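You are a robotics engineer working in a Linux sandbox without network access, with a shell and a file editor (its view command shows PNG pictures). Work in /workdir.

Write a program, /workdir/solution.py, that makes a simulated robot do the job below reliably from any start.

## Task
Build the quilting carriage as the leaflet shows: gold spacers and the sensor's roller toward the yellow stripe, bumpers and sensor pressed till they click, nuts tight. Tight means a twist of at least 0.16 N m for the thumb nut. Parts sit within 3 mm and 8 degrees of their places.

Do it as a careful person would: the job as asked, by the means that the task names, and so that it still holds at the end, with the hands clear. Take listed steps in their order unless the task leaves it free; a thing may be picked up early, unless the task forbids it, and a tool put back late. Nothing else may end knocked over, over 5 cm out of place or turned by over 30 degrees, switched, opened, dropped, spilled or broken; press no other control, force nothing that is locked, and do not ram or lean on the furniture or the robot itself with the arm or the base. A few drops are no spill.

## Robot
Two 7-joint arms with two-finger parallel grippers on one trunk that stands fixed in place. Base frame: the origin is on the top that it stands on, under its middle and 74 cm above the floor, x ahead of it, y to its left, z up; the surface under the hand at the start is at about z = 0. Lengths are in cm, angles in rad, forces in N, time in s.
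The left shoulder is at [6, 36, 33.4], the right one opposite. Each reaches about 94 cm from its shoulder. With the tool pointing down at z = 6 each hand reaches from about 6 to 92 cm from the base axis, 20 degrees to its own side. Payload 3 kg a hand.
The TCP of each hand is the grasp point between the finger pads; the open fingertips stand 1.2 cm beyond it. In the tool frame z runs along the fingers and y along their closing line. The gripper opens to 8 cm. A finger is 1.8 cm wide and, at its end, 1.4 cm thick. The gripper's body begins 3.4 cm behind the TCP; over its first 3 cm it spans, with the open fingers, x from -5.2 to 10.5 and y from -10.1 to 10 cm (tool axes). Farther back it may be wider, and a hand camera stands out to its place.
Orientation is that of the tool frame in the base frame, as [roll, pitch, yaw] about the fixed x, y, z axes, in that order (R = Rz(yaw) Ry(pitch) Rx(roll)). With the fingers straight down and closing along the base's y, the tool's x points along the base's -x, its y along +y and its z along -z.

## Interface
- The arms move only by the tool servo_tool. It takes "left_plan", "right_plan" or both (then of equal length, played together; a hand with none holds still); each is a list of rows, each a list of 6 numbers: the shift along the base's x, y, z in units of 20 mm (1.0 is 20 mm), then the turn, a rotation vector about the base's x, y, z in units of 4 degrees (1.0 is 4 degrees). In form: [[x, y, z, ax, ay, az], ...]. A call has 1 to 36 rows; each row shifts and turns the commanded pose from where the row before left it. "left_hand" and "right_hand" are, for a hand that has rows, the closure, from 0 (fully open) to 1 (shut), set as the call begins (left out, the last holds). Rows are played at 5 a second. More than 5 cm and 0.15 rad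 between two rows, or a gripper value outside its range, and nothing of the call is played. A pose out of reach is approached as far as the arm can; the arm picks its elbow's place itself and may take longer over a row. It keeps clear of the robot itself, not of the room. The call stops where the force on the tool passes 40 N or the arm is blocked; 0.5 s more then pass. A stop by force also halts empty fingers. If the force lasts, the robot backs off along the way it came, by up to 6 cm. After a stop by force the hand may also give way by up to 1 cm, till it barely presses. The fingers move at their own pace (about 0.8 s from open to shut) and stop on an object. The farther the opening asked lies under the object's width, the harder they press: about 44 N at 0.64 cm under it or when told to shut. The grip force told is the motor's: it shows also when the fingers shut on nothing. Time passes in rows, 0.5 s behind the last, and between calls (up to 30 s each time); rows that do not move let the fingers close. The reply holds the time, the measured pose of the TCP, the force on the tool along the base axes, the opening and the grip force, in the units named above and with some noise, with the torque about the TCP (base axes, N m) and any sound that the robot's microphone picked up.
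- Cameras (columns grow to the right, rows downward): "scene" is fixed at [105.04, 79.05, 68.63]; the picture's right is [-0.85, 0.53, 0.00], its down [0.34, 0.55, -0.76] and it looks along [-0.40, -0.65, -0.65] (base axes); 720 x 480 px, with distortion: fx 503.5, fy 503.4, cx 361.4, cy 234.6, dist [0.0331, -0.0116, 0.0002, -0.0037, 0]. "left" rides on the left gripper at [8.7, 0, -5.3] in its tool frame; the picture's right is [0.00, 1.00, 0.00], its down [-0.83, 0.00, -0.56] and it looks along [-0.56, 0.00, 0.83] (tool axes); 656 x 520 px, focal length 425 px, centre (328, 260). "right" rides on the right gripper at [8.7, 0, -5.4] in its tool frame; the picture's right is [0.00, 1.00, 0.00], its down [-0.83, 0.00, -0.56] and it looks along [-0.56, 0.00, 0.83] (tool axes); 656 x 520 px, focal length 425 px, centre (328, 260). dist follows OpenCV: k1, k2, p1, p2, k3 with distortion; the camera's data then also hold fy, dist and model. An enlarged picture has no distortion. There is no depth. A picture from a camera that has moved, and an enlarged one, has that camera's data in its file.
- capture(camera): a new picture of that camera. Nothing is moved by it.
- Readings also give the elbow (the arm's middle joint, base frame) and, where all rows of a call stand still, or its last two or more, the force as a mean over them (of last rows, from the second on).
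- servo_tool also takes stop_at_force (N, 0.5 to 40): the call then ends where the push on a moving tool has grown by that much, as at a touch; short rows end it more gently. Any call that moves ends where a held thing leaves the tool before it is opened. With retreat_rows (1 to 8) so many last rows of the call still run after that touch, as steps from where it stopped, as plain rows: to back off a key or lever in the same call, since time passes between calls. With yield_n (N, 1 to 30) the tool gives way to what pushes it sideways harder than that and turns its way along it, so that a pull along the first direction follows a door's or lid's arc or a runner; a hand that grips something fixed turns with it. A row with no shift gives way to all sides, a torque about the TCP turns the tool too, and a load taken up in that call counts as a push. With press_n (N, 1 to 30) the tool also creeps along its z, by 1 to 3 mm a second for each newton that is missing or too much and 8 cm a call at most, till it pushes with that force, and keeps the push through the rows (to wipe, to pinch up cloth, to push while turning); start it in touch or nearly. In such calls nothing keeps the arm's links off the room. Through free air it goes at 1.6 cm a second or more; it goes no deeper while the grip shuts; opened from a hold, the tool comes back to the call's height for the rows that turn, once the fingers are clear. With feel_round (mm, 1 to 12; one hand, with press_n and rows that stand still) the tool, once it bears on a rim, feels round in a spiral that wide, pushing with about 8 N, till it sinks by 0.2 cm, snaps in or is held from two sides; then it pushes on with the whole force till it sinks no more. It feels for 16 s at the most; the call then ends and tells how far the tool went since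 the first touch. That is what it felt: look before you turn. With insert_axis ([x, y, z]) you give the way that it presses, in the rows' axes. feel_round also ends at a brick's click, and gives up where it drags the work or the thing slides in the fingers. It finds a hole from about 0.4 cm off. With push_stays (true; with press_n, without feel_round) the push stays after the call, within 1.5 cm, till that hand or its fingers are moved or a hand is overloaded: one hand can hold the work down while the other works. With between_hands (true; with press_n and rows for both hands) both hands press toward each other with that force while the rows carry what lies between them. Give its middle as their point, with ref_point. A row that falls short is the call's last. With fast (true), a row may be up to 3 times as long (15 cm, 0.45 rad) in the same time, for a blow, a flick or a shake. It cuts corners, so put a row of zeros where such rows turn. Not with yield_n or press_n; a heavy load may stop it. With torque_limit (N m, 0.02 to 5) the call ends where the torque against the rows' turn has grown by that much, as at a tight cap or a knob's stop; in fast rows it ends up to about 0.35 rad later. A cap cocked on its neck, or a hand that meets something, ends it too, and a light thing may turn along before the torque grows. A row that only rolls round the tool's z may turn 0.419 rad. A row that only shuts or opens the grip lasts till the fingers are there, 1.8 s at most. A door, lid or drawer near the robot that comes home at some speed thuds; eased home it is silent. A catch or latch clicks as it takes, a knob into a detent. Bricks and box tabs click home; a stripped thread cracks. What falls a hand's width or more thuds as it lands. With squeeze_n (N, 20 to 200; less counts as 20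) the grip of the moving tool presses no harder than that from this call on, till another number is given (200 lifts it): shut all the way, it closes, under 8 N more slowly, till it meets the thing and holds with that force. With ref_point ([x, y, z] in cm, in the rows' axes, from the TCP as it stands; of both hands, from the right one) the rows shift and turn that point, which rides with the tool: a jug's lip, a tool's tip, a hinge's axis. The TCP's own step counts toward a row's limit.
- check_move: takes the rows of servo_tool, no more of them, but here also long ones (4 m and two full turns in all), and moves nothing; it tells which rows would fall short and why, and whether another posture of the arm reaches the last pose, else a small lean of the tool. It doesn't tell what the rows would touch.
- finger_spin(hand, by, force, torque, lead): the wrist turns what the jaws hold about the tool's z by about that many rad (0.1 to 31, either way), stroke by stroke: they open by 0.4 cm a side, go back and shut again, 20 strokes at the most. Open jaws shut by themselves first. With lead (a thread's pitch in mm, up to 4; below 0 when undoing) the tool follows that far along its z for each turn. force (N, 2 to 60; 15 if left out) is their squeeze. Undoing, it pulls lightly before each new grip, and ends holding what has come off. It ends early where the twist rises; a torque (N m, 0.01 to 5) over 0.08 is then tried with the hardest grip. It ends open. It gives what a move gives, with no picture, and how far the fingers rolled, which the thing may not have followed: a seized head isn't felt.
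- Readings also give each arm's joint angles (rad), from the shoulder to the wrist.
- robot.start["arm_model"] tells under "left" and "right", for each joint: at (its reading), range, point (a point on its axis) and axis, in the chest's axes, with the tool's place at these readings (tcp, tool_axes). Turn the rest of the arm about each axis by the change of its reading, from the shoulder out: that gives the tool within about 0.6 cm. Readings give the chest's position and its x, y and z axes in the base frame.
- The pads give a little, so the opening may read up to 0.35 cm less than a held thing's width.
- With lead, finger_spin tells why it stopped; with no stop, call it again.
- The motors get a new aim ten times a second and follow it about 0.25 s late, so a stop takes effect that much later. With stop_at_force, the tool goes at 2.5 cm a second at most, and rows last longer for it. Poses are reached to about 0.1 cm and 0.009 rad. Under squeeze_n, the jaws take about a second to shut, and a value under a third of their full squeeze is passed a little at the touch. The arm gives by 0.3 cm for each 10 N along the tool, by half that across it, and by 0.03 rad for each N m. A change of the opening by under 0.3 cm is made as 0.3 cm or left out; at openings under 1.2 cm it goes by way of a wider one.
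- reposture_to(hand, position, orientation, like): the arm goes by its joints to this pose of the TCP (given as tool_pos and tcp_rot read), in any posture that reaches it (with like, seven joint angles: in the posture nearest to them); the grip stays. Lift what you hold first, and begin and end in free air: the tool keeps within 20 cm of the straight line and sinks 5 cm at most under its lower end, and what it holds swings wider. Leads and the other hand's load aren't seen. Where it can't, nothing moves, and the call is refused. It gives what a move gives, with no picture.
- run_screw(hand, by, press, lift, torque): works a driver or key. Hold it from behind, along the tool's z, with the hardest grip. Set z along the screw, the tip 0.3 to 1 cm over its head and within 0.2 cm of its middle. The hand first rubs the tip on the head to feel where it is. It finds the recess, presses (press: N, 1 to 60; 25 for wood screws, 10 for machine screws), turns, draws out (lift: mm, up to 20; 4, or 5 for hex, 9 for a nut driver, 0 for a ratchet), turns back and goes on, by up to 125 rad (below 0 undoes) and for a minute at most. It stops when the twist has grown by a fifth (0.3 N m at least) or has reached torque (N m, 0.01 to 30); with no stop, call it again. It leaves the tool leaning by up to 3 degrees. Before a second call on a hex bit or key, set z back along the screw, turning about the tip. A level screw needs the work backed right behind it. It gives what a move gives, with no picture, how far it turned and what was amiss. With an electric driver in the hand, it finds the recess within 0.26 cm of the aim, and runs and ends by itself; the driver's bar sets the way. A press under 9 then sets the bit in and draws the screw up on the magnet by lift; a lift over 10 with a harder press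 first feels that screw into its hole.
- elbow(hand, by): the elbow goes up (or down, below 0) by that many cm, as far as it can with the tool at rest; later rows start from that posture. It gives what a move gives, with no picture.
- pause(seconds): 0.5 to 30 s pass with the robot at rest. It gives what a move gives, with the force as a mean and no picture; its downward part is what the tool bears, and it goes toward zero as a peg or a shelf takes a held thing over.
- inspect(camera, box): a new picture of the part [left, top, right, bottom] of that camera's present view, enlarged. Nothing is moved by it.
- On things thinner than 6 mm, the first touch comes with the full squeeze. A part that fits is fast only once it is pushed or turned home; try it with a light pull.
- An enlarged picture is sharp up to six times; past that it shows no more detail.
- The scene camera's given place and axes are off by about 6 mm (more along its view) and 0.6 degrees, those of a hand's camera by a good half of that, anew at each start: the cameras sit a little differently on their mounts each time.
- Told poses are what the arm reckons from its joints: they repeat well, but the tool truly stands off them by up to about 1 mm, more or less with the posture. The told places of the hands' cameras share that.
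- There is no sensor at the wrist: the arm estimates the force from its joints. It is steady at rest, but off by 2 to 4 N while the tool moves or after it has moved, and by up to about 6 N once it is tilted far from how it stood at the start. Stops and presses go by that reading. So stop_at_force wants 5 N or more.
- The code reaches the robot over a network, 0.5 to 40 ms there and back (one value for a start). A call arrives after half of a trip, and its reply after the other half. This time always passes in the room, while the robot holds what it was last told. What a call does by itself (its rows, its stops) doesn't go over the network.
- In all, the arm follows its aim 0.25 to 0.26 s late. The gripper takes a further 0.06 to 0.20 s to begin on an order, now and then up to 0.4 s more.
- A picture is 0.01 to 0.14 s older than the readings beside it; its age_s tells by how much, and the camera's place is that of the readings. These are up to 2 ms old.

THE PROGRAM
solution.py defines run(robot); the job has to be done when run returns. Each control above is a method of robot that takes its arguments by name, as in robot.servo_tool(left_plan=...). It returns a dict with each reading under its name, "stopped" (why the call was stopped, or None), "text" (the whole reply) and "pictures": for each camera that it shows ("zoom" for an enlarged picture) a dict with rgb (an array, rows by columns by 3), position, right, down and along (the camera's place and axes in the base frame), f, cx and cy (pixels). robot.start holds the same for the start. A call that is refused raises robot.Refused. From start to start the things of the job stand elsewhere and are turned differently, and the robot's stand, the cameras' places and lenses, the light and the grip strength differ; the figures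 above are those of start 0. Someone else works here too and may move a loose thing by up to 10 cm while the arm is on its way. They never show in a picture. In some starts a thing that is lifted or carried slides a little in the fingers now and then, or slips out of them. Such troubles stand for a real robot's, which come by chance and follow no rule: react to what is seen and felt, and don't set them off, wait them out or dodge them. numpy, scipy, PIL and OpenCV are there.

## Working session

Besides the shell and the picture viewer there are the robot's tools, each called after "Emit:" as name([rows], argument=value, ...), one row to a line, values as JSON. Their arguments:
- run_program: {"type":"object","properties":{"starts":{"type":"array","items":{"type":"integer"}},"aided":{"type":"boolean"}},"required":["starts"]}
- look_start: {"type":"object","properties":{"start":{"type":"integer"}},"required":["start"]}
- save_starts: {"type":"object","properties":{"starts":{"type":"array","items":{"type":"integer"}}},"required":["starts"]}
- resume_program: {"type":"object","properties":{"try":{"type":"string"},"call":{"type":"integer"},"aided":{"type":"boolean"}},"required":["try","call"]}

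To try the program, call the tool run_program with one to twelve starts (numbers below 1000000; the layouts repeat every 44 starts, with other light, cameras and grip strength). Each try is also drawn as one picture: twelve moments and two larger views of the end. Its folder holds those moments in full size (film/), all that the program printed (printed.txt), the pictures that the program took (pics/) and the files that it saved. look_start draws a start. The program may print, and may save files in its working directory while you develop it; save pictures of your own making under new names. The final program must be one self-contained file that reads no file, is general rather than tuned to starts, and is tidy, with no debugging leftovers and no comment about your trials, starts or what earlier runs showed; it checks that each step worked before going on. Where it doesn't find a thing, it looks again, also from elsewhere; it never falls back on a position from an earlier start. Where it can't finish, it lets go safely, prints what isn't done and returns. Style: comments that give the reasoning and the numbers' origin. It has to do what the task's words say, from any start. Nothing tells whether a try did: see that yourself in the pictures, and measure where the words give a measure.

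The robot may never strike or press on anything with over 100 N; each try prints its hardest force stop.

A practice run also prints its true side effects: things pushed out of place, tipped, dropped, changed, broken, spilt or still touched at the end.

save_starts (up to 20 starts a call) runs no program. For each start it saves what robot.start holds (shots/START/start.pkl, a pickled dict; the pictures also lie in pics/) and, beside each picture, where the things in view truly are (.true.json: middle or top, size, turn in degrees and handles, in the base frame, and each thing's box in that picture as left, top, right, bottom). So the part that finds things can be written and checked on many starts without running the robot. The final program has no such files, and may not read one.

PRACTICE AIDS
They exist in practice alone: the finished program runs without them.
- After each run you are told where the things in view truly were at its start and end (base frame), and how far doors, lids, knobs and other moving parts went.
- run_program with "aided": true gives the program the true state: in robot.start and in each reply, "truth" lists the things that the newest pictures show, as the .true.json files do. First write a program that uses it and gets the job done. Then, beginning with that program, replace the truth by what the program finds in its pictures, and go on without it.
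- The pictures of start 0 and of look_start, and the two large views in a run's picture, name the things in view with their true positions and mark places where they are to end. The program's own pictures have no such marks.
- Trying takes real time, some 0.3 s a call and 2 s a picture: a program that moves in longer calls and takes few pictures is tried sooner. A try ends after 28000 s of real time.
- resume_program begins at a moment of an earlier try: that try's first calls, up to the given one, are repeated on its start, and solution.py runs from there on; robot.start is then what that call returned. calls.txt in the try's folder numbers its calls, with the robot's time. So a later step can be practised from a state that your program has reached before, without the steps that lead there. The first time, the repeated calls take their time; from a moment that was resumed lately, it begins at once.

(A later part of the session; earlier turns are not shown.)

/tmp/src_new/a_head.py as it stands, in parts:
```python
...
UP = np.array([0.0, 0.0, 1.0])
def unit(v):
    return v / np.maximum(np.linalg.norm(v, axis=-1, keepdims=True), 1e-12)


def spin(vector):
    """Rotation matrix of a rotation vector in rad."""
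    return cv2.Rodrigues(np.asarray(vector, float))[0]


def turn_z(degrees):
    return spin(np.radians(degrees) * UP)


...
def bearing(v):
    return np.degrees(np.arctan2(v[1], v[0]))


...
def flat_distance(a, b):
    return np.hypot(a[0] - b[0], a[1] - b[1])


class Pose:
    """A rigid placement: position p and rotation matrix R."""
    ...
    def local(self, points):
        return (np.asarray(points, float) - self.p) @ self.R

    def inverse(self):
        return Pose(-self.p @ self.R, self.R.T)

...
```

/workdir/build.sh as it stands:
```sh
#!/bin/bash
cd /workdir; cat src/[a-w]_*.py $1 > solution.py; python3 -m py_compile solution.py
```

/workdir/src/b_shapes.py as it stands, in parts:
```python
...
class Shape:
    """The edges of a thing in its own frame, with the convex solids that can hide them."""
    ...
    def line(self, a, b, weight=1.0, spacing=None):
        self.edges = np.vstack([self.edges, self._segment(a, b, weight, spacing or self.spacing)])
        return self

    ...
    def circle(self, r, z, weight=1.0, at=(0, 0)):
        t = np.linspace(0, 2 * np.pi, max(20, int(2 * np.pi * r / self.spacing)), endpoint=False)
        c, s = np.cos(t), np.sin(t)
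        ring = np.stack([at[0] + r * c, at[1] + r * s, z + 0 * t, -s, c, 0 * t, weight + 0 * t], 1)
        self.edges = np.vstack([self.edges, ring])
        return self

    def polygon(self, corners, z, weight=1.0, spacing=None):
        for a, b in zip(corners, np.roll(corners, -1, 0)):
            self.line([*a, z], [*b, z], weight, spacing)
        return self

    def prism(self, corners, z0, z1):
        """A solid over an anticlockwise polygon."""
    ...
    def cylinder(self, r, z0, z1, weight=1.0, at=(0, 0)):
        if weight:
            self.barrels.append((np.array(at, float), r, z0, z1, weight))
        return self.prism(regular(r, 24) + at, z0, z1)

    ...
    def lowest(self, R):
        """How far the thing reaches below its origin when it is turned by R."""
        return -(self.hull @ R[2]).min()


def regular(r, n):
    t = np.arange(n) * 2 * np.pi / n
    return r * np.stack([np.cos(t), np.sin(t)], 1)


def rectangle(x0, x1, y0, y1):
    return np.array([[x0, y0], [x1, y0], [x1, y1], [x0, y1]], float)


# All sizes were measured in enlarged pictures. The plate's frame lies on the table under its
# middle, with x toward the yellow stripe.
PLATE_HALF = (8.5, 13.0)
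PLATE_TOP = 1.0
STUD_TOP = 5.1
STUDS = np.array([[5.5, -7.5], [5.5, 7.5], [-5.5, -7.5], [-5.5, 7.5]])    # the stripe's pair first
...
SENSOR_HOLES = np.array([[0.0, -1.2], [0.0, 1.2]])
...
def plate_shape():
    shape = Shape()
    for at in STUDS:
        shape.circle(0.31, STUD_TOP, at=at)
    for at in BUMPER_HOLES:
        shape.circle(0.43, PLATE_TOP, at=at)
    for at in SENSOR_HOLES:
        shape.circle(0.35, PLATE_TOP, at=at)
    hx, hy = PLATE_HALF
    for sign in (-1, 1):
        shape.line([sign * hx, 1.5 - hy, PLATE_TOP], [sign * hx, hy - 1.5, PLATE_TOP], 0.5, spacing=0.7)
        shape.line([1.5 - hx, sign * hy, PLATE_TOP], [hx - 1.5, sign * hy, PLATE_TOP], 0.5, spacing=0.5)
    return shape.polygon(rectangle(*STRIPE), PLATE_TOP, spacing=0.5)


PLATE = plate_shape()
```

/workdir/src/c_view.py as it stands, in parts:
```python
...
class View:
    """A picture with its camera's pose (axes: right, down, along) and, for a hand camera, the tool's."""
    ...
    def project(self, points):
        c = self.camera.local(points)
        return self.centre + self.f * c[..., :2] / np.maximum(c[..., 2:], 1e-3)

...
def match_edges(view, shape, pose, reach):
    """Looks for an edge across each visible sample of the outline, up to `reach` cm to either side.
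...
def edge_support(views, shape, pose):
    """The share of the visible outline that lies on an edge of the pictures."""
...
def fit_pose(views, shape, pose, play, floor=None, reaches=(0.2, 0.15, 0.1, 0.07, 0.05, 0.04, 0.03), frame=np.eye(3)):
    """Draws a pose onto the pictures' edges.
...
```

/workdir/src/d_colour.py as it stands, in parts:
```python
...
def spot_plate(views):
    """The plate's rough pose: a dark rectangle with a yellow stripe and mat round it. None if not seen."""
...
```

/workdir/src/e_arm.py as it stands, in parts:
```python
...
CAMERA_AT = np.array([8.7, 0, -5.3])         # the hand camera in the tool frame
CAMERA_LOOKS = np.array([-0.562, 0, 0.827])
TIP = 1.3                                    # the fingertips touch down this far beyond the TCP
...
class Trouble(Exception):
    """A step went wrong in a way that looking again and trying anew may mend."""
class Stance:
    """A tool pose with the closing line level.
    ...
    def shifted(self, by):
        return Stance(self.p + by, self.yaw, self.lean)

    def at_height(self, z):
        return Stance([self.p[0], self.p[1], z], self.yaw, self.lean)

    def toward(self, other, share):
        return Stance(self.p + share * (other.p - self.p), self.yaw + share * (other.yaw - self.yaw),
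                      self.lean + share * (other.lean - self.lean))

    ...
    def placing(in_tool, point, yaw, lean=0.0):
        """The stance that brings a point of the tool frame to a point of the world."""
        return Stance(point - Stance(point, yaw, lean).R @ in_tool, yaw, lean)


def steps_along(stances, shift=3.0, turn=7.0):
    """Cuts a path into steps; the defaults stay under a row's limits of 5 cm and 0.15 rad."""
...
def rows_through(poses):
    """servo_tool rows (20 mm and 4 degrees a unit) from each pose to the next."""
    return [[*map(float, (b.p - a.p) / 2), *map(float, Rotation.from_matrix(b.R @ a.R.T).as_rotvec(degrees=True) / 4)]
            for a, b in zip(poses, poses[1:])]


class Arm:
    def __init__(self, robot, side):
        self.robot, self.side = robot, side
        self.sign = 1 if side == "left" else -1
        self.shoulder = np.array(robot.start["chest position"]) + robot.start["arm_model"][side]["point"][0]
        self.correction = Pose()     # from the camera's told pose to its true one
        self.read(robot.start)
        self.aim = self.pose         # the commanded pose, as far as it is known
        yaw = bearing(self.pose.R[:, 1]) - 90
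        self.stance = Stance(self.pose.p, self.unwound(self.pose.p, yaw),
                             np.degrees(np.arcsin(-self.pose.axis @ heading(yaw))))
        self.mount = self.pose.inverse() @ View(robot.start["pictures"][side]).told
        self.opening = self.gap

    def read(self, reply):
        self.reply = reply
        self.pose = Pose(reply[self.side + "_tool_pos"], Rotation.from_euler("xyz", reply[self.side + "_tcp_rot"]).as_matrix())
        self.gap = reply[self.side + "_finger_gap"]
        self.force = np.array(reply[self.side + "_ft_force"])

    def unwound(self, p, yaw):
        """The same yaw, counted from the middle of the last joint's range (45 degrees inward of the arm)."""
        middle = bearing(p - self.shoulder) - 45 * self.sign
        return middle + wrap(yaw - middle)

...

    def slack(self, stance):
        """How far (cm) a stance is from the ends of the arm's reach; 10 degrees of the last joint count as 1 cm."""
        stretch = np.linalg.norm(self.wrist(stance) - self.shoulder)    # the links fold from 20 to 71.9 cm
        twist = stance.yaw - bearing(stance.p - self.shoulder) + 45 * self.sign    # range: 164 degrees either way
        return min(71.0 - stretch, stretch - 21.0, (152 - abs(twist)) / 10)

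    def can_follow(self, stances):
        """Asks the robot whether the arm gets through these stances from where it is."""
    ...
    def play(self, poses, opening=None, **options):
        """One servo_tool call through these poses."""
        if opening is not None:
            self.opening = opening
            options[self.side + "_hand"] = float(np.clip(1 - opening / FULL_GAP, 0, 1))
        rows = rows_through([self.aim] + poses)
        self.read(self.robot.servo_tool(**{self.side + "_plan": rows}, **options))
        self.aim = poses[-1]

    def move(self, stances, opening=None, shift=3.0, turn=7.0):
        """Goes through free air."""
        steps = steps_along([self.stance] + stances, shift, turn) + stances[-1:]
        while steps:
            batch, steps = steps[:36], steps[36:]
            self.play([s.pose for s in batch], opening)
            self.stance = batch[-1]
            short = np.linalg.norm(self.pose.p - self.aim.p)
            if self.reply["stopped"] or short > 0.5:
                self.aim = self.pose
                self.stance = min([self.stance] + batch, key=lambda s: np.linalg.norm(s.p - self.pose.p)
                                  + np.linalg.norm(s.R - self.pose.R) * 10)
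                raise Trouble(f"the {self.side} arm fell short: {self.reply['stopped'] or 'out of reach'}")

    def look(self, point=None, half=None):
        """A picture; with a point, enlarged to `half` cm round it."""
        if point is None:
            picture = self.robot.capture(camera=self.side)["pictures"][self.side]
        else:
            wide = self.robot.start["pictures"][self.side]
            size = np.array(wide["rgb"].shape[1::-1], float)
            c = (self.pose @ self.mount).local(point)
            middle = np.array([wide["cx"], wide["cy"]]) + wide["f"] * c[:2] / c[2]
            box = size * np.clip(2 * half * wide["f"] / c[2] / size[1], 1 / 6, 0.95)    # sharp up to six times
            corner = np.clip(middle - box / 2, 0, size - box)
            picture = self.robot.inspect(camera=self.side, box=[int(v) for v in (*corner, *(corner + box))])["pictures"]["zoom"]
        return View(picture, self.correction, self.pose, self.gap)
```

View /workdir/pics/m.png

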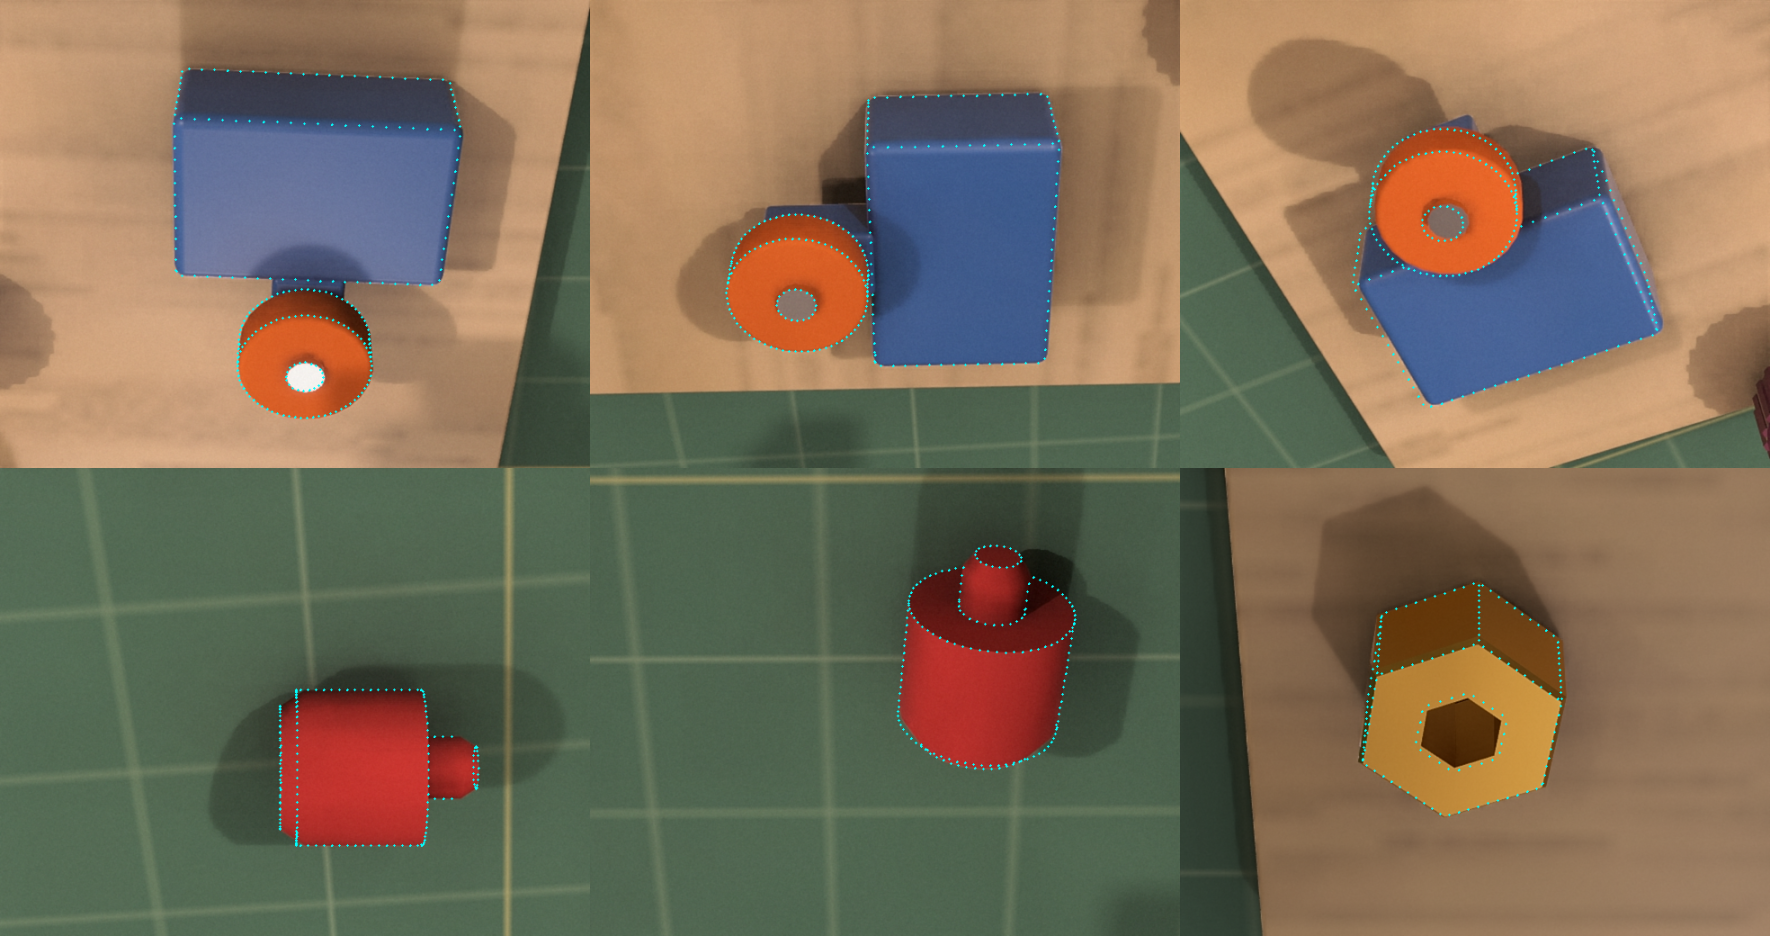

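```bash
cd /workdir/src; python3 - <<'EOF'
p='b_shapes.py'; s=open(p).read()
s=s[:s.index("PLATE = plate_shape()")]
s=s.replace("shape.circle(0.31, STUD_TOP","shape.circle(0.3, STUD_TOP").replace("shape.circle(0.43, PLATE_TOP","shape.circle(0.44, PLATE_TOP").replace("shape.circle(0.35, PLATE_TOP","shape.circle(0.34, PLATE_TOP")
s+='''def ring_shape(radius, face, half, side_weight):
    """A chamfered ring with a 9 mm bore. Bright steel mirrors the table, so its sides count for little."""
    shape = Shape().cylinder(radius, 0.05 - half, half - 0.05, side_weight).cylinder(face, -half, half, 0)
    for sign in (-1, 1):
        shape.circle(face, sign * half).circle(0.45, sign * half, 1.5).circle(radius, sign * (half - 0.05), side_weight / 2)
    return shape


def wheel_shape():
    shape = Shape(0.15).cylinder(2.33, -0.8, 0.8, 0)
    for sign in (-1, 1):
        shape.circle(2.33, sign * 0.8).circle(0.85, sign * 0.8).circle(0.45, sign * 0.8, 2)
        shape.circle(2.4, sign * 0.73, 0.5).cylinder(2.4, *sorted([sign * 0.4, sign * 0.73]))
    return shape


def hexagon_shape():
    shape = Shape().prism(regular(1.1, 6), -0.6, 0.6).prism(regular(1.155, 6), -0.55, 0.55)
    for sign in (-1, 1):
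        shape.polygon(regular(1.1, 6), sign * 0.6).polygon(regular(0.45, 6), sign * 0.6)
        shape.polygon(regular(1.155, 6), sign * 0.55, 0.4)
    for corner in regular(1.155, 6):
        shape.line([*corner, -0.55], [*corner, 0.55], 0.6)
    return shape


def nut_shape():
    """A ribbed knob on a brass boss."""
    shape = Shape().cylinder(1.27, -0.55, 0.55, 0).cylinder(1.34, -0.46, 0.46).cylinder(0.8, -1.05, -0.55)
    shape.circle(1.27, 0.55).circle(0.43, 0.55, 1.5).circle(1.34, 0.46, 0.3).circle(1.34, -0.48, 0.6)
    return shape.circle(0.8, -0.56).circle(0.8, -1.03).circle(0.43, -1.05)


def bumper_shape():
    """A chamfered head on a tapered stem."""
    shape = Shape().cylinder(1.0, -0.9, 0.7).cylinder(0.8, 0.7, 0.9, 0).cylinder(0.4, -1.37, -0.9, 1.5)
    shape.cylinder(0.27, -1.6, -1.37, 0)
    return shape.circle(1.0, -0.9).circle(1.0, 0.7, 0.7).circle(0.8, 0.9, 0.7).circle(0.27, -1.6)


def sensor_shape():
    """A box on two pegs, with the roller on an arm along x. The box's edges are rounded by about 1 mm."""
    box = rectangle(-1.47, 1.47, -2.17, 2.17)
    shape = Shape(0.15).prism(box, -0.83, 0.82).polygon(box, 0.82).polygon(box, -0.83)
    for corner in box:
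        shape.line([*corner, -0.83], [*corner, 0.82], 0.6)
    for at in SENSOR_HOLES:
        shape.cylinder(0.3, -1.55, -0.85, at=at)
    roller = (2.6, 0)
    shape.prism(rectangle(1.5, 3.1, -0.55, 0.55), -0.1, 0.95).cylinder(1.1, 0.95, 1.65, at=roller)
    return shape.circle(1.09, 0.96, at=roller).circle(1.09, 1.65, at=roller).circle(0.3, 1.85, 2, at=roller)


class Kind:
    """A kind of part. Its frame lies in the middle of what the fingers take, with z up once it is fitted."""

    def __init__(self, name, count, shape, width, colour, tilts, spins=(0,), two_sided=False, shoulder=None):
        self.name, self.count, self.shape = name, count, shape
        self.width = width              # between the fingers
        self.colour = colour
        self.tilts, self.spins = tilts, spins    # the attitudes it is looked for in, and the turns about its axis
        self.two_sided = two_sided      # either face may be up
        self.below = shape.lowest(np.eye(3))
        self.shoulder = shoulder or self.below    # the face that it is seated on lies this far under the origin
        self.above = shape.hull[:, 2].max()
        self.radius = np.linalg.norm(shape.hull[:, :2], axis=1).max()


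PLATE = plate_shape()
SENSOR = Kind("sensor", 1, sensor_shape(), 4.4, "blue", (0,), range(0, 360, 10), shoulder=0.85)
BUMPER = Kind("bumper", 2, bumper_shape(), 2.0, "red", (0, 20, 60, 75, 90, 105, 120, 180), shoulder=0.9)
GOLD = Kind("gold spacer", 2, hexagon_shape(), 2.0, "gold", (0, 20, 35, 50, 90), (0, 15, 30, 45), True)
ROUND = Kind("round spacer", 2, ring_shape(1.0, 0.95, 0.6, 0.5), 2.0, "steel", (0, 20, 35, 50, 90), two_sided=True)
WHEEL = Kind("wheel", 4, wheel_shape(), 4.8, "white", (0, 12, 22, 35, 90), two_sided=True)
WASHER = Kind("washer", 4, ring_shape(1.1, 1.05, 0.15, 0.3), 2.2, "steel", (0, 15, 30), two_sided=True)
NUT = Kind("thumb nut", 4, nut_shape(), 2.7, "purple", (0, 22, 42, 57, 72, 90, 110, 155, 180))
KINDS = (SENSOR, BUMPER, GOLD, ROUND, WHEEL, WASHER, NUT)


'''
open(p,'w').write(s)

p='e_arm.py'; s=open(p).read()
s=s.replace("""        self.correction = Pose()     # from the camera's told pose to its true one
""","""        self.correction = Pose()     # from the camera's told pose to its true one
        self.bias = np.zeros(3)      # from the told position to the true one
""")
s=s.replace("""        self.opening = self.gap

""","""        self.opening = self.gap
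        self.parked = False

""")
s=s.replace("""        self.pose = Pose(reply[self.side + "_tool_pos"], Rotation.from_euler("xyz", reply[self.side + "_tcp_rot"]).as_matrix())
""","""        turned = Rotation.from_euler("xyz", reply[self.side + "_tcp_rot"]).as_matrix()
        self.pose = Pose(reply[self.side + "_tool_pos"] + self.bias, turned)
""")
s=s.replace("""    def slack(self, stance):""","""    def forearm(self, stance):
        \"\"\"Points along the forearm with the elbow up; the links are 32.7 and 39.3 cm long.\"\"\"
        wrist = self.wrist(stance)
        span = np.linalg.norm(self.shoulder - wrist)
        back = (self.shoulder - wrist) / span
        cosine = np.clip((39.3 ** 2 + span ** 2 - 32.7 ** 2) / (2 * 39.3 * span), -1, 1)
        way = cosine * back + np.sqrt(1 - cosine ** 2) * unit(UP - back[2] * back)
        return wrist + np.outer([0, 8, 16, 24], way)

    def slack(self, stance):""")
s=s.replace("""                raise Trouble(f"the {self.side} arm fell short: {self.reply['stopped'] or 'out of reach'}")
""","""                raise Trouble(f"the {self.side} arm fell short: {self.reply['stopped'] or 'out of reach'}")
            self.track()

    def track(self):
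        \"\"\"Mends the idea of the commanded pose. The joints stick by about 1 mm, so small misses are averaged.\"\"\"
        miss = self.pose.p - self.aim.p
        twist = Rotation.from_matrix(self.pose.R @ self.aim.R.T).as_rotvec()
        self.aim = Pose(self.aim.p + miss * (0.8 if np.linalg.norm(miss) > 0.18 else 0.35),
                        spin(twist * (0.8 if np.linalg.norm(twist) > 0.014 else 0.25)) @ self.aim.R)
""")
s=s.replace("""        return View(picture, self.correction, self.pose, self.gap)""","""        return View({**picture, "position": picture["position"] + self.bias}, self.correction, self.pose, self.gap)""")
s=s.replace("""        rows = rows_through([self.aim] + poses)
""","""        self.parked = False
        rows = rows_through([self.aim] + poses)
""")
open(p,'w').write(s)
EOF
cat > f_world.py <<'EOF'
# ---------------------------------------------------------------- what is on the table

def box_points(x, y, z, step):
    """Points on a box's faces, no more than `step` apart."""
    axes = [np.linspace(a, b, int(np.ceil((b - a) / step)) + 1) for a, b in (x, y, z)]
    grid = np.stack(np.meshgrid(*axes, indexing="ij"), -1).reshape(-1, 3)
    return grid[((grid == grid.min(0)) | (grid == grid.max(0))).any(1)]


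def finger_points(gap):
    """Both fingers in the tool frame: 1.8 cm wide, 1.4 cm thick at the end and thicker farther back."""
    finger = np.vstack([box_points((-0.9, 0.9), (0, 1.4), (-1.0, TIP - 0.05), 0.6),
                        box_points((-1.1, 1.1), (0.7, 2.6), (-3.4, -1.6), 1.1)]) + [0, gap / 2, 0]
    return np.vstack([finger, finger * [1, -1, 1]])


# The hand's underside, found by leaning it and lowering it till it touched: body, back, camera, wrist.
HAND_POINTS = np.vstack([box_points((-3.2, 3.2), (-10.2, 10.2), (-3.4, -3.4), 1.3),
                         box_points((-5.3, -5.3), (-10.2, 10.2), (-9, -4.4), 1.6),
                         box_points((3.2, 3.2), (-10.2, 10.2), (-9, -5), 2.1),
                         box_points((4.6, 9.8), (-4, 4), (-5.0, -5.0), 1.35),
                         box_points((10.6, 10.6), (-4, 4), (-9, -6), 1.6),
                         np.c_[regular(5.6, 12), np.full(12, -12)], np.c_[regular(5.6, 12), np.full(12, -18)]])
FOREARM_RADIUS = 6.5

# The leaflet is an A3 sheet that leans back at 60 degrees; its frame lies in the middle of its lower edge.
LEAFLET_HALF, LEAFLET_TOP, LEAFLET_DEPTH, LEAFLET_FOOT = 21.0, 26.0, 15.0, 19.0
LEAFLET_FACE = np.array([np.sin(np.pi / 3), 0, np.cos(np.pi / 3)])


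class Slab:
    """A board or the plate."""

    def __init__(self, pose, half, top):
        self.pose, self.half, self.top = pose, np.array(half), top

    def outside(self, points):
        """How far points lie outside its outline; below 0 inside."""
        over = np.abs((np.asarray(points)[..., :2] - self.pose.p[:2]) @ self.pose.R[:2, :2]) - self.half
        return np.linalg.norm(np.maximum(over, 0), axis=-1) + np.minimum(over.max(-1), 0)


class Part:
    """A loose part: first only a spot of its colour, later a fitted pose."""

    def __init__(self, kind, pose, score=1.0):
        self.kind, self.pose, self.score = kind, pose, score
        self.fitted = False
        self.failures = 0

    def posts(self):
        """Upright cylinders (x, y, radius, top) that cover it."""
        kind, pose = self.kind, self.pose
        if not self.fitted:
            return [[*pose.p[:2], kind.radius + 0.3, pose.p[2] + kind.above + 0.6]]
        hull = pose(kind.shape.hull)
        if kind is SENSOR:
            return [[*pose(at)[:2], r, hull[:, 2].max()] for at, r in (([0, -1, 0], 1.9), ([0, 1, 0], 1.9), ([2.6, 0, 0], 1.1))]
        return [[*pose.p[:2], np.linalg.norm(hull[:, :2] - pose.p[:2], axis=1).max(), hull[:, 2].max()]]


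class World:
    def __init__(self, plate):
        self.plate = Slab(plate, PLATE_HALF, PLATE_TOP)
        self.boards = []
        self.leaflet = plate @ Pose([-15, 0, 0])    # nearer than it can stand, till it has been seen
        self.parts = []                             # loose ones
        self.fitted = []                            # those on the plate
        self.chart = self.bare = None               # where the mat or a board is bare

    @property
    def slabs(self):
        return self.boards + [self.plate]

    def on_plate(self, xy, z):
        return self.plate.pose([*xy, z])

    def floor(self, point):
        return max([0.0] + [slab.top for slab in self.slabs if slab.outside(point) < 0])

    def floors_near(self, point, reach):
        """The levels that a thing within `reach` of a point may rest on."""
        outside = [(slab.outside(point), slab.top) for slab in self.slabs]
        levels = {top for distance, top in outside if distance < reach}
        return sorted(levels | ({0.0} if all(distance > -reach - 1 for distance, _ in outside) else set()))

    def posts(self, ignore=()):
        studs = [[*self.on_plate(at, 0)[:2], 0.45, STUD_TOP] for at in STUDS]
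        return np.array(studs + [post for part in self.parts + self.fitted if part not in ignore for post in part.posts()])

    def leaflet_room(self, points):
        q = self.leaflet.local(points)
        return np.maximum.reduce([q @ LEAFLET_FACE, np.abs(q[..., 1]) - LEAFLET_HALF,
                                  q[..., 2] - LEAFLET_TOP, -LEAFLET_FOOT - q[..., 0]])

    def room(self, points, posts, side=0.15):
        """The least room that points (..., n, 3) have over or beside the things on the table.

        Things count as solid down to the table, so room here means room all the way up too.
        `side` is the doubt about where their sides are.
        """
        z = points[..., 2]
        room = self.leaflet_room(points) - 0.8
        for slab in self.slabs:
            room = np.minimum(room, np.maximum(slab.outside(points) - side, z - slab.top))
        low, high = points.reshape(-1, 3).min(0), points.reshape(-1, 3).max(0)
        for x, y, r, top in posts:
            if top > low[2] - 2 and low[0] - r - 2 < x < high[0] + r + 2 and low[1] - r - 2 < y < high[1] + r + 2:
                beside = np.hypot(points[..., 0] - x, points[..., 1] - y) - r - side
                room = np.minimum(room, np.maximum(beside, z - top - 0.1))
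        return room.min(-1)

    def hand_room(self, arm, stance, posts):
        """The room round the hand's body, the camera and the forearm."""
        hand, forearm = stance.pose(HAND_POINTS), arm.forearm(stance)
        return min(self.room(hand, posts, side=0.7), hand[:, 2].min(),
                   self.leaflet_room(forearm).min() - FOREARM_RADIUS, forearm[0, 2] - FOREARM_RADIUS - 3)

    def route(self, arm, goal):
        """Stances that take the hand to a goal: up, across and down, as low as is clear. None if there are none."""
        start, posts = arm.stance, self.posts()
        # At 9.5 cm a held part clears the finished stacks, which are 5.7 cm high.
        near = flat_distance(start.p, goal.p) < 3 and np.hypot(goal.yaw - start.yaw, goal.lean - start.lean) < 25
        for height in ((0, 9.5, 14, 20, 28, 36) if near else (9.5, 14, 20, 28, 36)):
            a, b = start.at_height(max(start.p[2], height)), goal.at_height(max(goal.p[2], height))
            middle = a.toward(b, 0.5)
            outward = unit((middle.p - arm.shoulder) * [1, 1, 0])
            for detour in (0, 14):
                path = [a, middle.shifted(detour * outward), b]
                steps = steps_along(path, 4, 20)
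                if all(arm.slack(s) > -0.3 and self.hand_room(arm, s, posts) > min(1.0, s.p[2] / 10) for s in steps[:-1]) \
                        and arm.can_follow(path + [goal]):
                    return path + [goal]
                if arm.slack(b) < -0.3:
                    break
        return None


EOF
cat > k_build.py <<'EOF'
# ---------------------------------------------------------------- getting about and looking round

class Rig:
    """The two arms at the table. One works at a time while the other waits at its side."""

    def __init__(self, robot):
        self.robot = robot
        self.arms = [Arm(robot, "left"), Arm(robot, "right")]
        self.world = None

    def park(self, arm):
        if not arm.parked:
            aside = Stance(arm.shoulder * [1, 1, 0] + [33, 22 * arm.sign, 34], 20 * arm.sign)
            arm.move(self.world.route(arm, aside) or [arm.stance.at_height(36), aside])
            arm.parked = True

    def go(self, arm, goal, opening=None):
        """Takes a hand to a stance, if there is a way there."""
        for other in self.arms:
            if other is not arm:
                self.park(other)
        path = self.world.route(arm, goal)
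        if path is not None:
            arm.move(path, opening)
        return path is not None

    def face(self, point, distance, leans=(0,), arms=None, yaws=range(0, 360, 20)):
        """Aims a hand camera at a point from some distance, with the least moving. Gives the arm."""
        options, posts = [], self.world.posts()
        for arm, yaw, (rank, lean) in itertools.product(arms or self.arms, yaws, enumerate(leans)):
            # The fingers hide the picture's foot, so the point is put a little above its middle.
            stance = Stance.placing(CAMERA_AT + distance * (CAMERA_LOOKS + [0.1, 0, 0.07]), point, yaw, lean)
            stance.yaw = arm.unwound(stance.p, yaw)
            if arm.slack(stance) > 0.5 and self.world.hand_room(arm, stance, posts) > 1.5:
                cost = abs(stance.yaw - arm.stance.yaw) / 6 + flat_distance(stance.p, arm.stance.p) / 3 + 25 * rank
                options.append((cost + 12 * arm.parked, len(options), arm, stance))
        for _, _, arm, stance in sorted(options)[:12]:
            if self.go(arm, stance):
                return arm
        raise Trouble("no hand camera gets a view of the place")

    def find_plate(self):
        """Finds the plate in the start's pictures, else in new ones from higher up."""
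        plate = spot_plate([View(picture) for picture in self.robot.start["pictures"].values()])
        for out in (0, 10, -8):
            if plate is not None:
                break
            views = [View(self.robot.capture(camera="scene")["pictures"]["scene"])]
            for arm in self.arms:
                arm.move([arm.stance.at_height(38), Stance([42 + out, 8 + 24 * arm.sign, 42], -20 * arm.sign, 10)])
                views.append(arm.look())
            plate = spot_plate(views)
        if plate is None:
            raise Trouble("the carriage plate is not to be seen")
        self.world = World(plate)

    def tour(self, offset=(0, 0)):
        """Pictures of the whole working area, about 13 px to the cm and nearly from above."""
        views = []
        for k, y in enumerate((42, 15, -12, -39)):
            for x in ((-11, 10) if k % 2 else (10, -11)):
                try:
                    point = self.world.on_plate(np.add((x, y), offset), 0)
                    views.append(self.face(point, 33, leans=(22, 8, -10)).look())
                except Trouble as trouble:
                    print(f"one place was left out of the tour: {trouble}")
        return views

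    def calibrate(self, arm):
        """Finds how the camera truly sits on the hand, from views of the plate all round."""
        outward = bearing(self.world.plate.pose.p - arm.shoulder)
        views = []
        for turn, lean in ((-75, 0), (5, 0), (95, 0), (180, 0), (170, 27)):
            yaws = outward - arm.sign * (turn + np.array([0, -12, 12]))
            try:
                views.append(self.face(self.world.on_plate((0, 0), 2), 28, (lean,), [arm], yaws).look())
            except Trouble:
                continue
        sightings = [(view, pose) for view in views for pose in [fit_plate(view, loosely=True)] if pose is not None]
        if len(sightings) < 4:
            raise Trouble(f"too few views of the plate to calibrate the {arm.side} camera")
        matches = [(view, *match_edges(view, PLATE, pose, 0.08)) for view, pose in sightings]

        def misses(x):
            plate, out = Pose(x[6:9], turn_z(x[9])), [x[:3] / 0.4, x[3:6] / 0.008]    # the mounts' stated play
            for view, points, normal, found, weight, clear in matches:
                view.camera = view.told @ Pose(x[:3], spin(x[3:6]))
                out.append(((found - view.project(plate(points))) * normal).sum(1) * np.sqrt(weight * clear))
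            return np.concatenate(out)

        x = np.r_[np.zeros(6), sightings[0][1].p, sightings[0][1].yaw]
        x = least_squares(misses, x, x_scale="jac").x
        x = least_squares(misses, x, x_scale="jac", loss="cauchy", f_scale=0.5).x
        if np.median(np.abs(misses(x))) > 0.8:
            raise Trouble("the plate did not stay put while a camera was calibrated")
        arm.correction = Pose(x[:3], spin(x[3:6]))
        # The plate lies on z = 0, so the height found for it is the arm's own error.
        error = x[8] * UP
        arm.bias, arm.aim, arm.pose = arm.bias - error, arm.aim.shifted(-error), arm.pose.shifted(-error)
        self.world.plate.pose = Pose([x[6], x[7], 0], turn_z(x[9]))
        log("calib", arm.side, x.round(3), np.median(np.abs(misses(x))).round(2), len(sightings))


def fit_plate(view, loosely=False):
    """The plate's pose from one wide picture; `loosely` while the camera's own pose is in doubt."""
    pose = spot_plate([view])
    if pose is None:
        return None
    play = (1, 1, 0.6, 0.5, 0.5, 2) if loosely else (1, 1, 0.05, 0.05, 0.05, 2)
    fits = [fit_pose([view], PLATE, pose.shifted(by * UP), play, reaches=(0.7, 0.6, 0.5, 0.4, 0.3, 0.2, 0.15, 0.1, 0.08))
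            for by in ((-0.5, 0, 0.5) if loosely else (0,))]
    support, pose = max(((edge_support([view], PLATE, fit), fit) for fit in fits), key=lambda item: item[0])
    return pose if support > 0.35 else None


EOF
cat > aa_log.py <<'EOF'
def log(*a):
    with open("log.txt", "a") as f:
        print(*a, file=f)


EOF
mv aa_log.py a_log.py
cat > x_collect.py <<'EOF'
import time,pickle
def dump(v): return dict(rgb=v.rgb,p=v.told.p,R=v.told.R,f=v.f,tp=v.tool.p,tR=v.tool.R,c=v.centre,corr=(v.told.inverse()@v.camera).__dict__)
def run(robot):
    t0=time.time()
    rig=Rig(robot); rig.find_plate()
    for a in rig.arms[::-1]: rig.calibrate(a)
    log(time.time()-t0)
    views=rig.tour()
    log(time.time()-t0)
    pickle.dump(dict(views=[dump(v) for v in views],plate=rig.world.plate.pose.__dict__),open('tour.pkl','wb'))
EOF
cd ..; ./build.sh src/x_collect.py
```

```text
(no output)
```

Emit:
run_program(starts=[25,42])

```text
start 25: the program ran to its end; ended at 63 s after 58 calls; force stops 0; side effects: none; picture: runs/011_start25/film.png
truly, at the start (base frame, cm): carriage plate middle [55.9, 15.0, 2.5], turned 90.0 degrees; hexagonal spacer middle [50.1, -11.7, 1.4], turned -132.0 degrees; steel washer middle [64.4, 34.5, 2.2], turned 90.0 degrees; grooved wheel middle [53.2, -20.4, 1.6], turned 95.0 degrees; hexagonal spacer middle [32.8, -13.3, 0.6], turned -112.0 degrees; grooved wheel middle [56.7, -33.9, 0.8], turned 11.0 degrees; steel washer middle [58.8, 34.5, 2.2], turned 90.0 degrees; round spacer middle [70.4, -19.3, 1.0], turned -66.0 degrees; steel washer middle [53.2, 34.5, 2.2], turned 90.0 degrees; grooved wheel middle [63.4, -24.6, 1.3], turned 15.0 degrees; round spacer middle [47.3, -19.6, 1.4], turned 161.0 degrees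; grooved wheel middle [70.8, 13.1, 0.8], turned -5.0 degrees; steel washer middle [47.6, 34.5, 2.2], turned 90.0 degrees; thumb nut middle [69.8, 42.1, 1.3], turned -90.0 degrees; stitch sensor middle [50.9, 47.3, 2.2], turned 90.0 degrees; thumb nut middle [58.8, 40.3, 2.0], turned 90.0 degrees
truly, at the end (base frame, cm): carriage plate middle [55.9, 15.0, 2.5], turned 90.0 degrees; hexagonal spacer middle [50.1, -11.7, 1.4], turned -132.0 degrees; steel washer middle [64.4, 34.5, 2.2], turned 90.0 degrees; grooved wheel middle [53.2, -20.4, 1.6], turned 95.0 degrees; hexagonal spacer middle [32.8, -13.3, 0.6], turned -112.0 degrees; grooved wheel middle [56.7, -33.9, 0.8], turned 11.0 degrees; steel washer middle [58.8, 34.5, 2.2], turned 90.0 degrees; round spacer middle [70.4, -19.3, 1.0], turned -66.0 degrees; steel washer middle [53.2, 34.5, 2.2], turned 90.0 degrees; grooved wheel middle [63.4, -24.6, 1.3], turned 15.0 degrees; round spacer middle [47.3, -19.6, 1.4], turned 161.0 degrees; grooved wheel middle [70.8, 13.1, 0.8], turned -5.0 degrees; steel washer middle [47.6, 34.5, 2.2], turned 90.0 degrees; thumb nut middle [69.8, 42.1, 1.3], turned -90.0 degrees; stitch sensor middle [50.9, 47.3, 2.2], turned 90.0 degrees; thumb nut middle [58.8, 40.3, 2.0], turned 90.0 degrees

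start 42: the program ran to its end; ended at 69 s after 225 calls; force stops 0; side effects: none; picture: runs/011_start42/film.png
truly, at the start (base frame, cm): carriage plate middle [44.5, -1.3, 2.5], turned 37.0 degrees; hexagonal spacer middle [41.0, -27.1, 0.6], turned -37.0 degrees; steel washer middle [62.9, 7.1, 2.2], turned 45.0 degrees; grooved wheel middle [14.1, -22.6, 1.6], turned 45.0 degrees; hexagonal spacer middle [27.4, -13.2, 1.4], turned 82.0 degrees; grooved wheel middle [19.9, -43.3, 0.8], turned -30.0 degrees; steel washer middle [58.9, 11.1, 2.2], turned 45.0 degrees; round spacer middle [33.7, 7.9, 0.6], turned -83.0 degrees; steel washer middle [54.9, 15.0, 2.2], turned 45.0 degrees; grooved wheel middle [28.6, -21.6, 1.6], turned -154.0 degrees; round spacer middle [33.9, -33.6, 0.6], turned -177.0 degrees; grooved wheel middle [16.6, -8.8, 1.3], turned -112.0 degrees; steel washer middle [51.0, 19.0, 2.2], turned 45.0 degrees; thumb nut middle [72.0, 24.0, 0.8], turned 49.0 degrees; stitch sensor middle [62.4, 25.7, 2.2], turned 45.0 degrees; thumb nut middle [63.0, 15.2, 2.0], turned 45.0 degrees
truly, at the end (base frame, cm): carriage plate middle [44.5, -1.3, 2.5], turned 37.0 degrees; hexagonal spacer middle [41.0, -27.1, 0.6], turned -37.0 degrees; steel washer middle [62.9, 7.1, 2.2], turned 45.0 degrees; grooved wheel middle [14.1, -22.6, 1.6], turned 45.0 degrees; hexagonal spacer middle [27.4, -13.2, 1.4], turned 82.0 degrees; grooved wheel middle [19.9, -43.3, 0.8], turned -30.0 degrees; steel washer middle [58.9, 11.1, 2.2], turned 45.0 degrees; round spacer middle [33.7, 7.9, 0.6], turned -83.0 degrees; steel washer middle [54.9, 15.0, 2.2], turned 45.0 degrees; grooved wheel middle [28.6, -21.6, 1.6], turned -154.0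 degrees; round spacer middle [33.9, -33.6, 0.6], turned -177.0 degrees; grooved wheel middle [16.6, -8.8, 1.3], turned -112.0 degrees; steel washer middle [51.0, 19.0, 2.2], turned 45.0 degrees; thumb nut middle [72.0, 24.0, 0.8], turned 49.0 degrees; stitch sensor middle [62.4, 25.7, 2.2], turned 45.0 degrees; thumb nut middle [63.0, 15.2, 2.0], turned 45.0 degrees
one place was left out of the tour: no hand camera gets a view of the place
```

```bash
cd /workdir; cat runs/011*/log.txt
```

```text
calib right [-1.3300e-01 -5.7000e-02 -1.0000e-01 -1.0000e-03  3.0000e-03 -1.0000e-03
  5.5862e+01  1.4954e+01  2.4000e-02  1.8700e-01] 0.2 5
calib left [ 1.2000e-01  4.6000e-02 -6.7900e-01  6.0000e-03 -1.0000e-03 -3.0000e-03
  5.5875e+01  1.4935e+01 -4.5000e-02  4.1900e-01] 0.2 5
36.43641901016235
56.50270986557007
calib right [ 5.9400e-01 -1.0110e+00  1.8320e+00 -6.0000e-03 -3.3000e-02  4.3000e-02
  4.4562e+01 -1.3630e+00 -1.8760e+00 -5.5526e+01] 0.25 5
calib left [ 1.7100e-01 -1.8300e-01 -2.9500e-01 -3.0000e-03 -1.0000e-02  1.3000e-02
  4.4520e+01 -1.4200e+00  2.3000e-02 -5.3348e+01] 0.26 5
39.156044244766235
105.36902856826782
```

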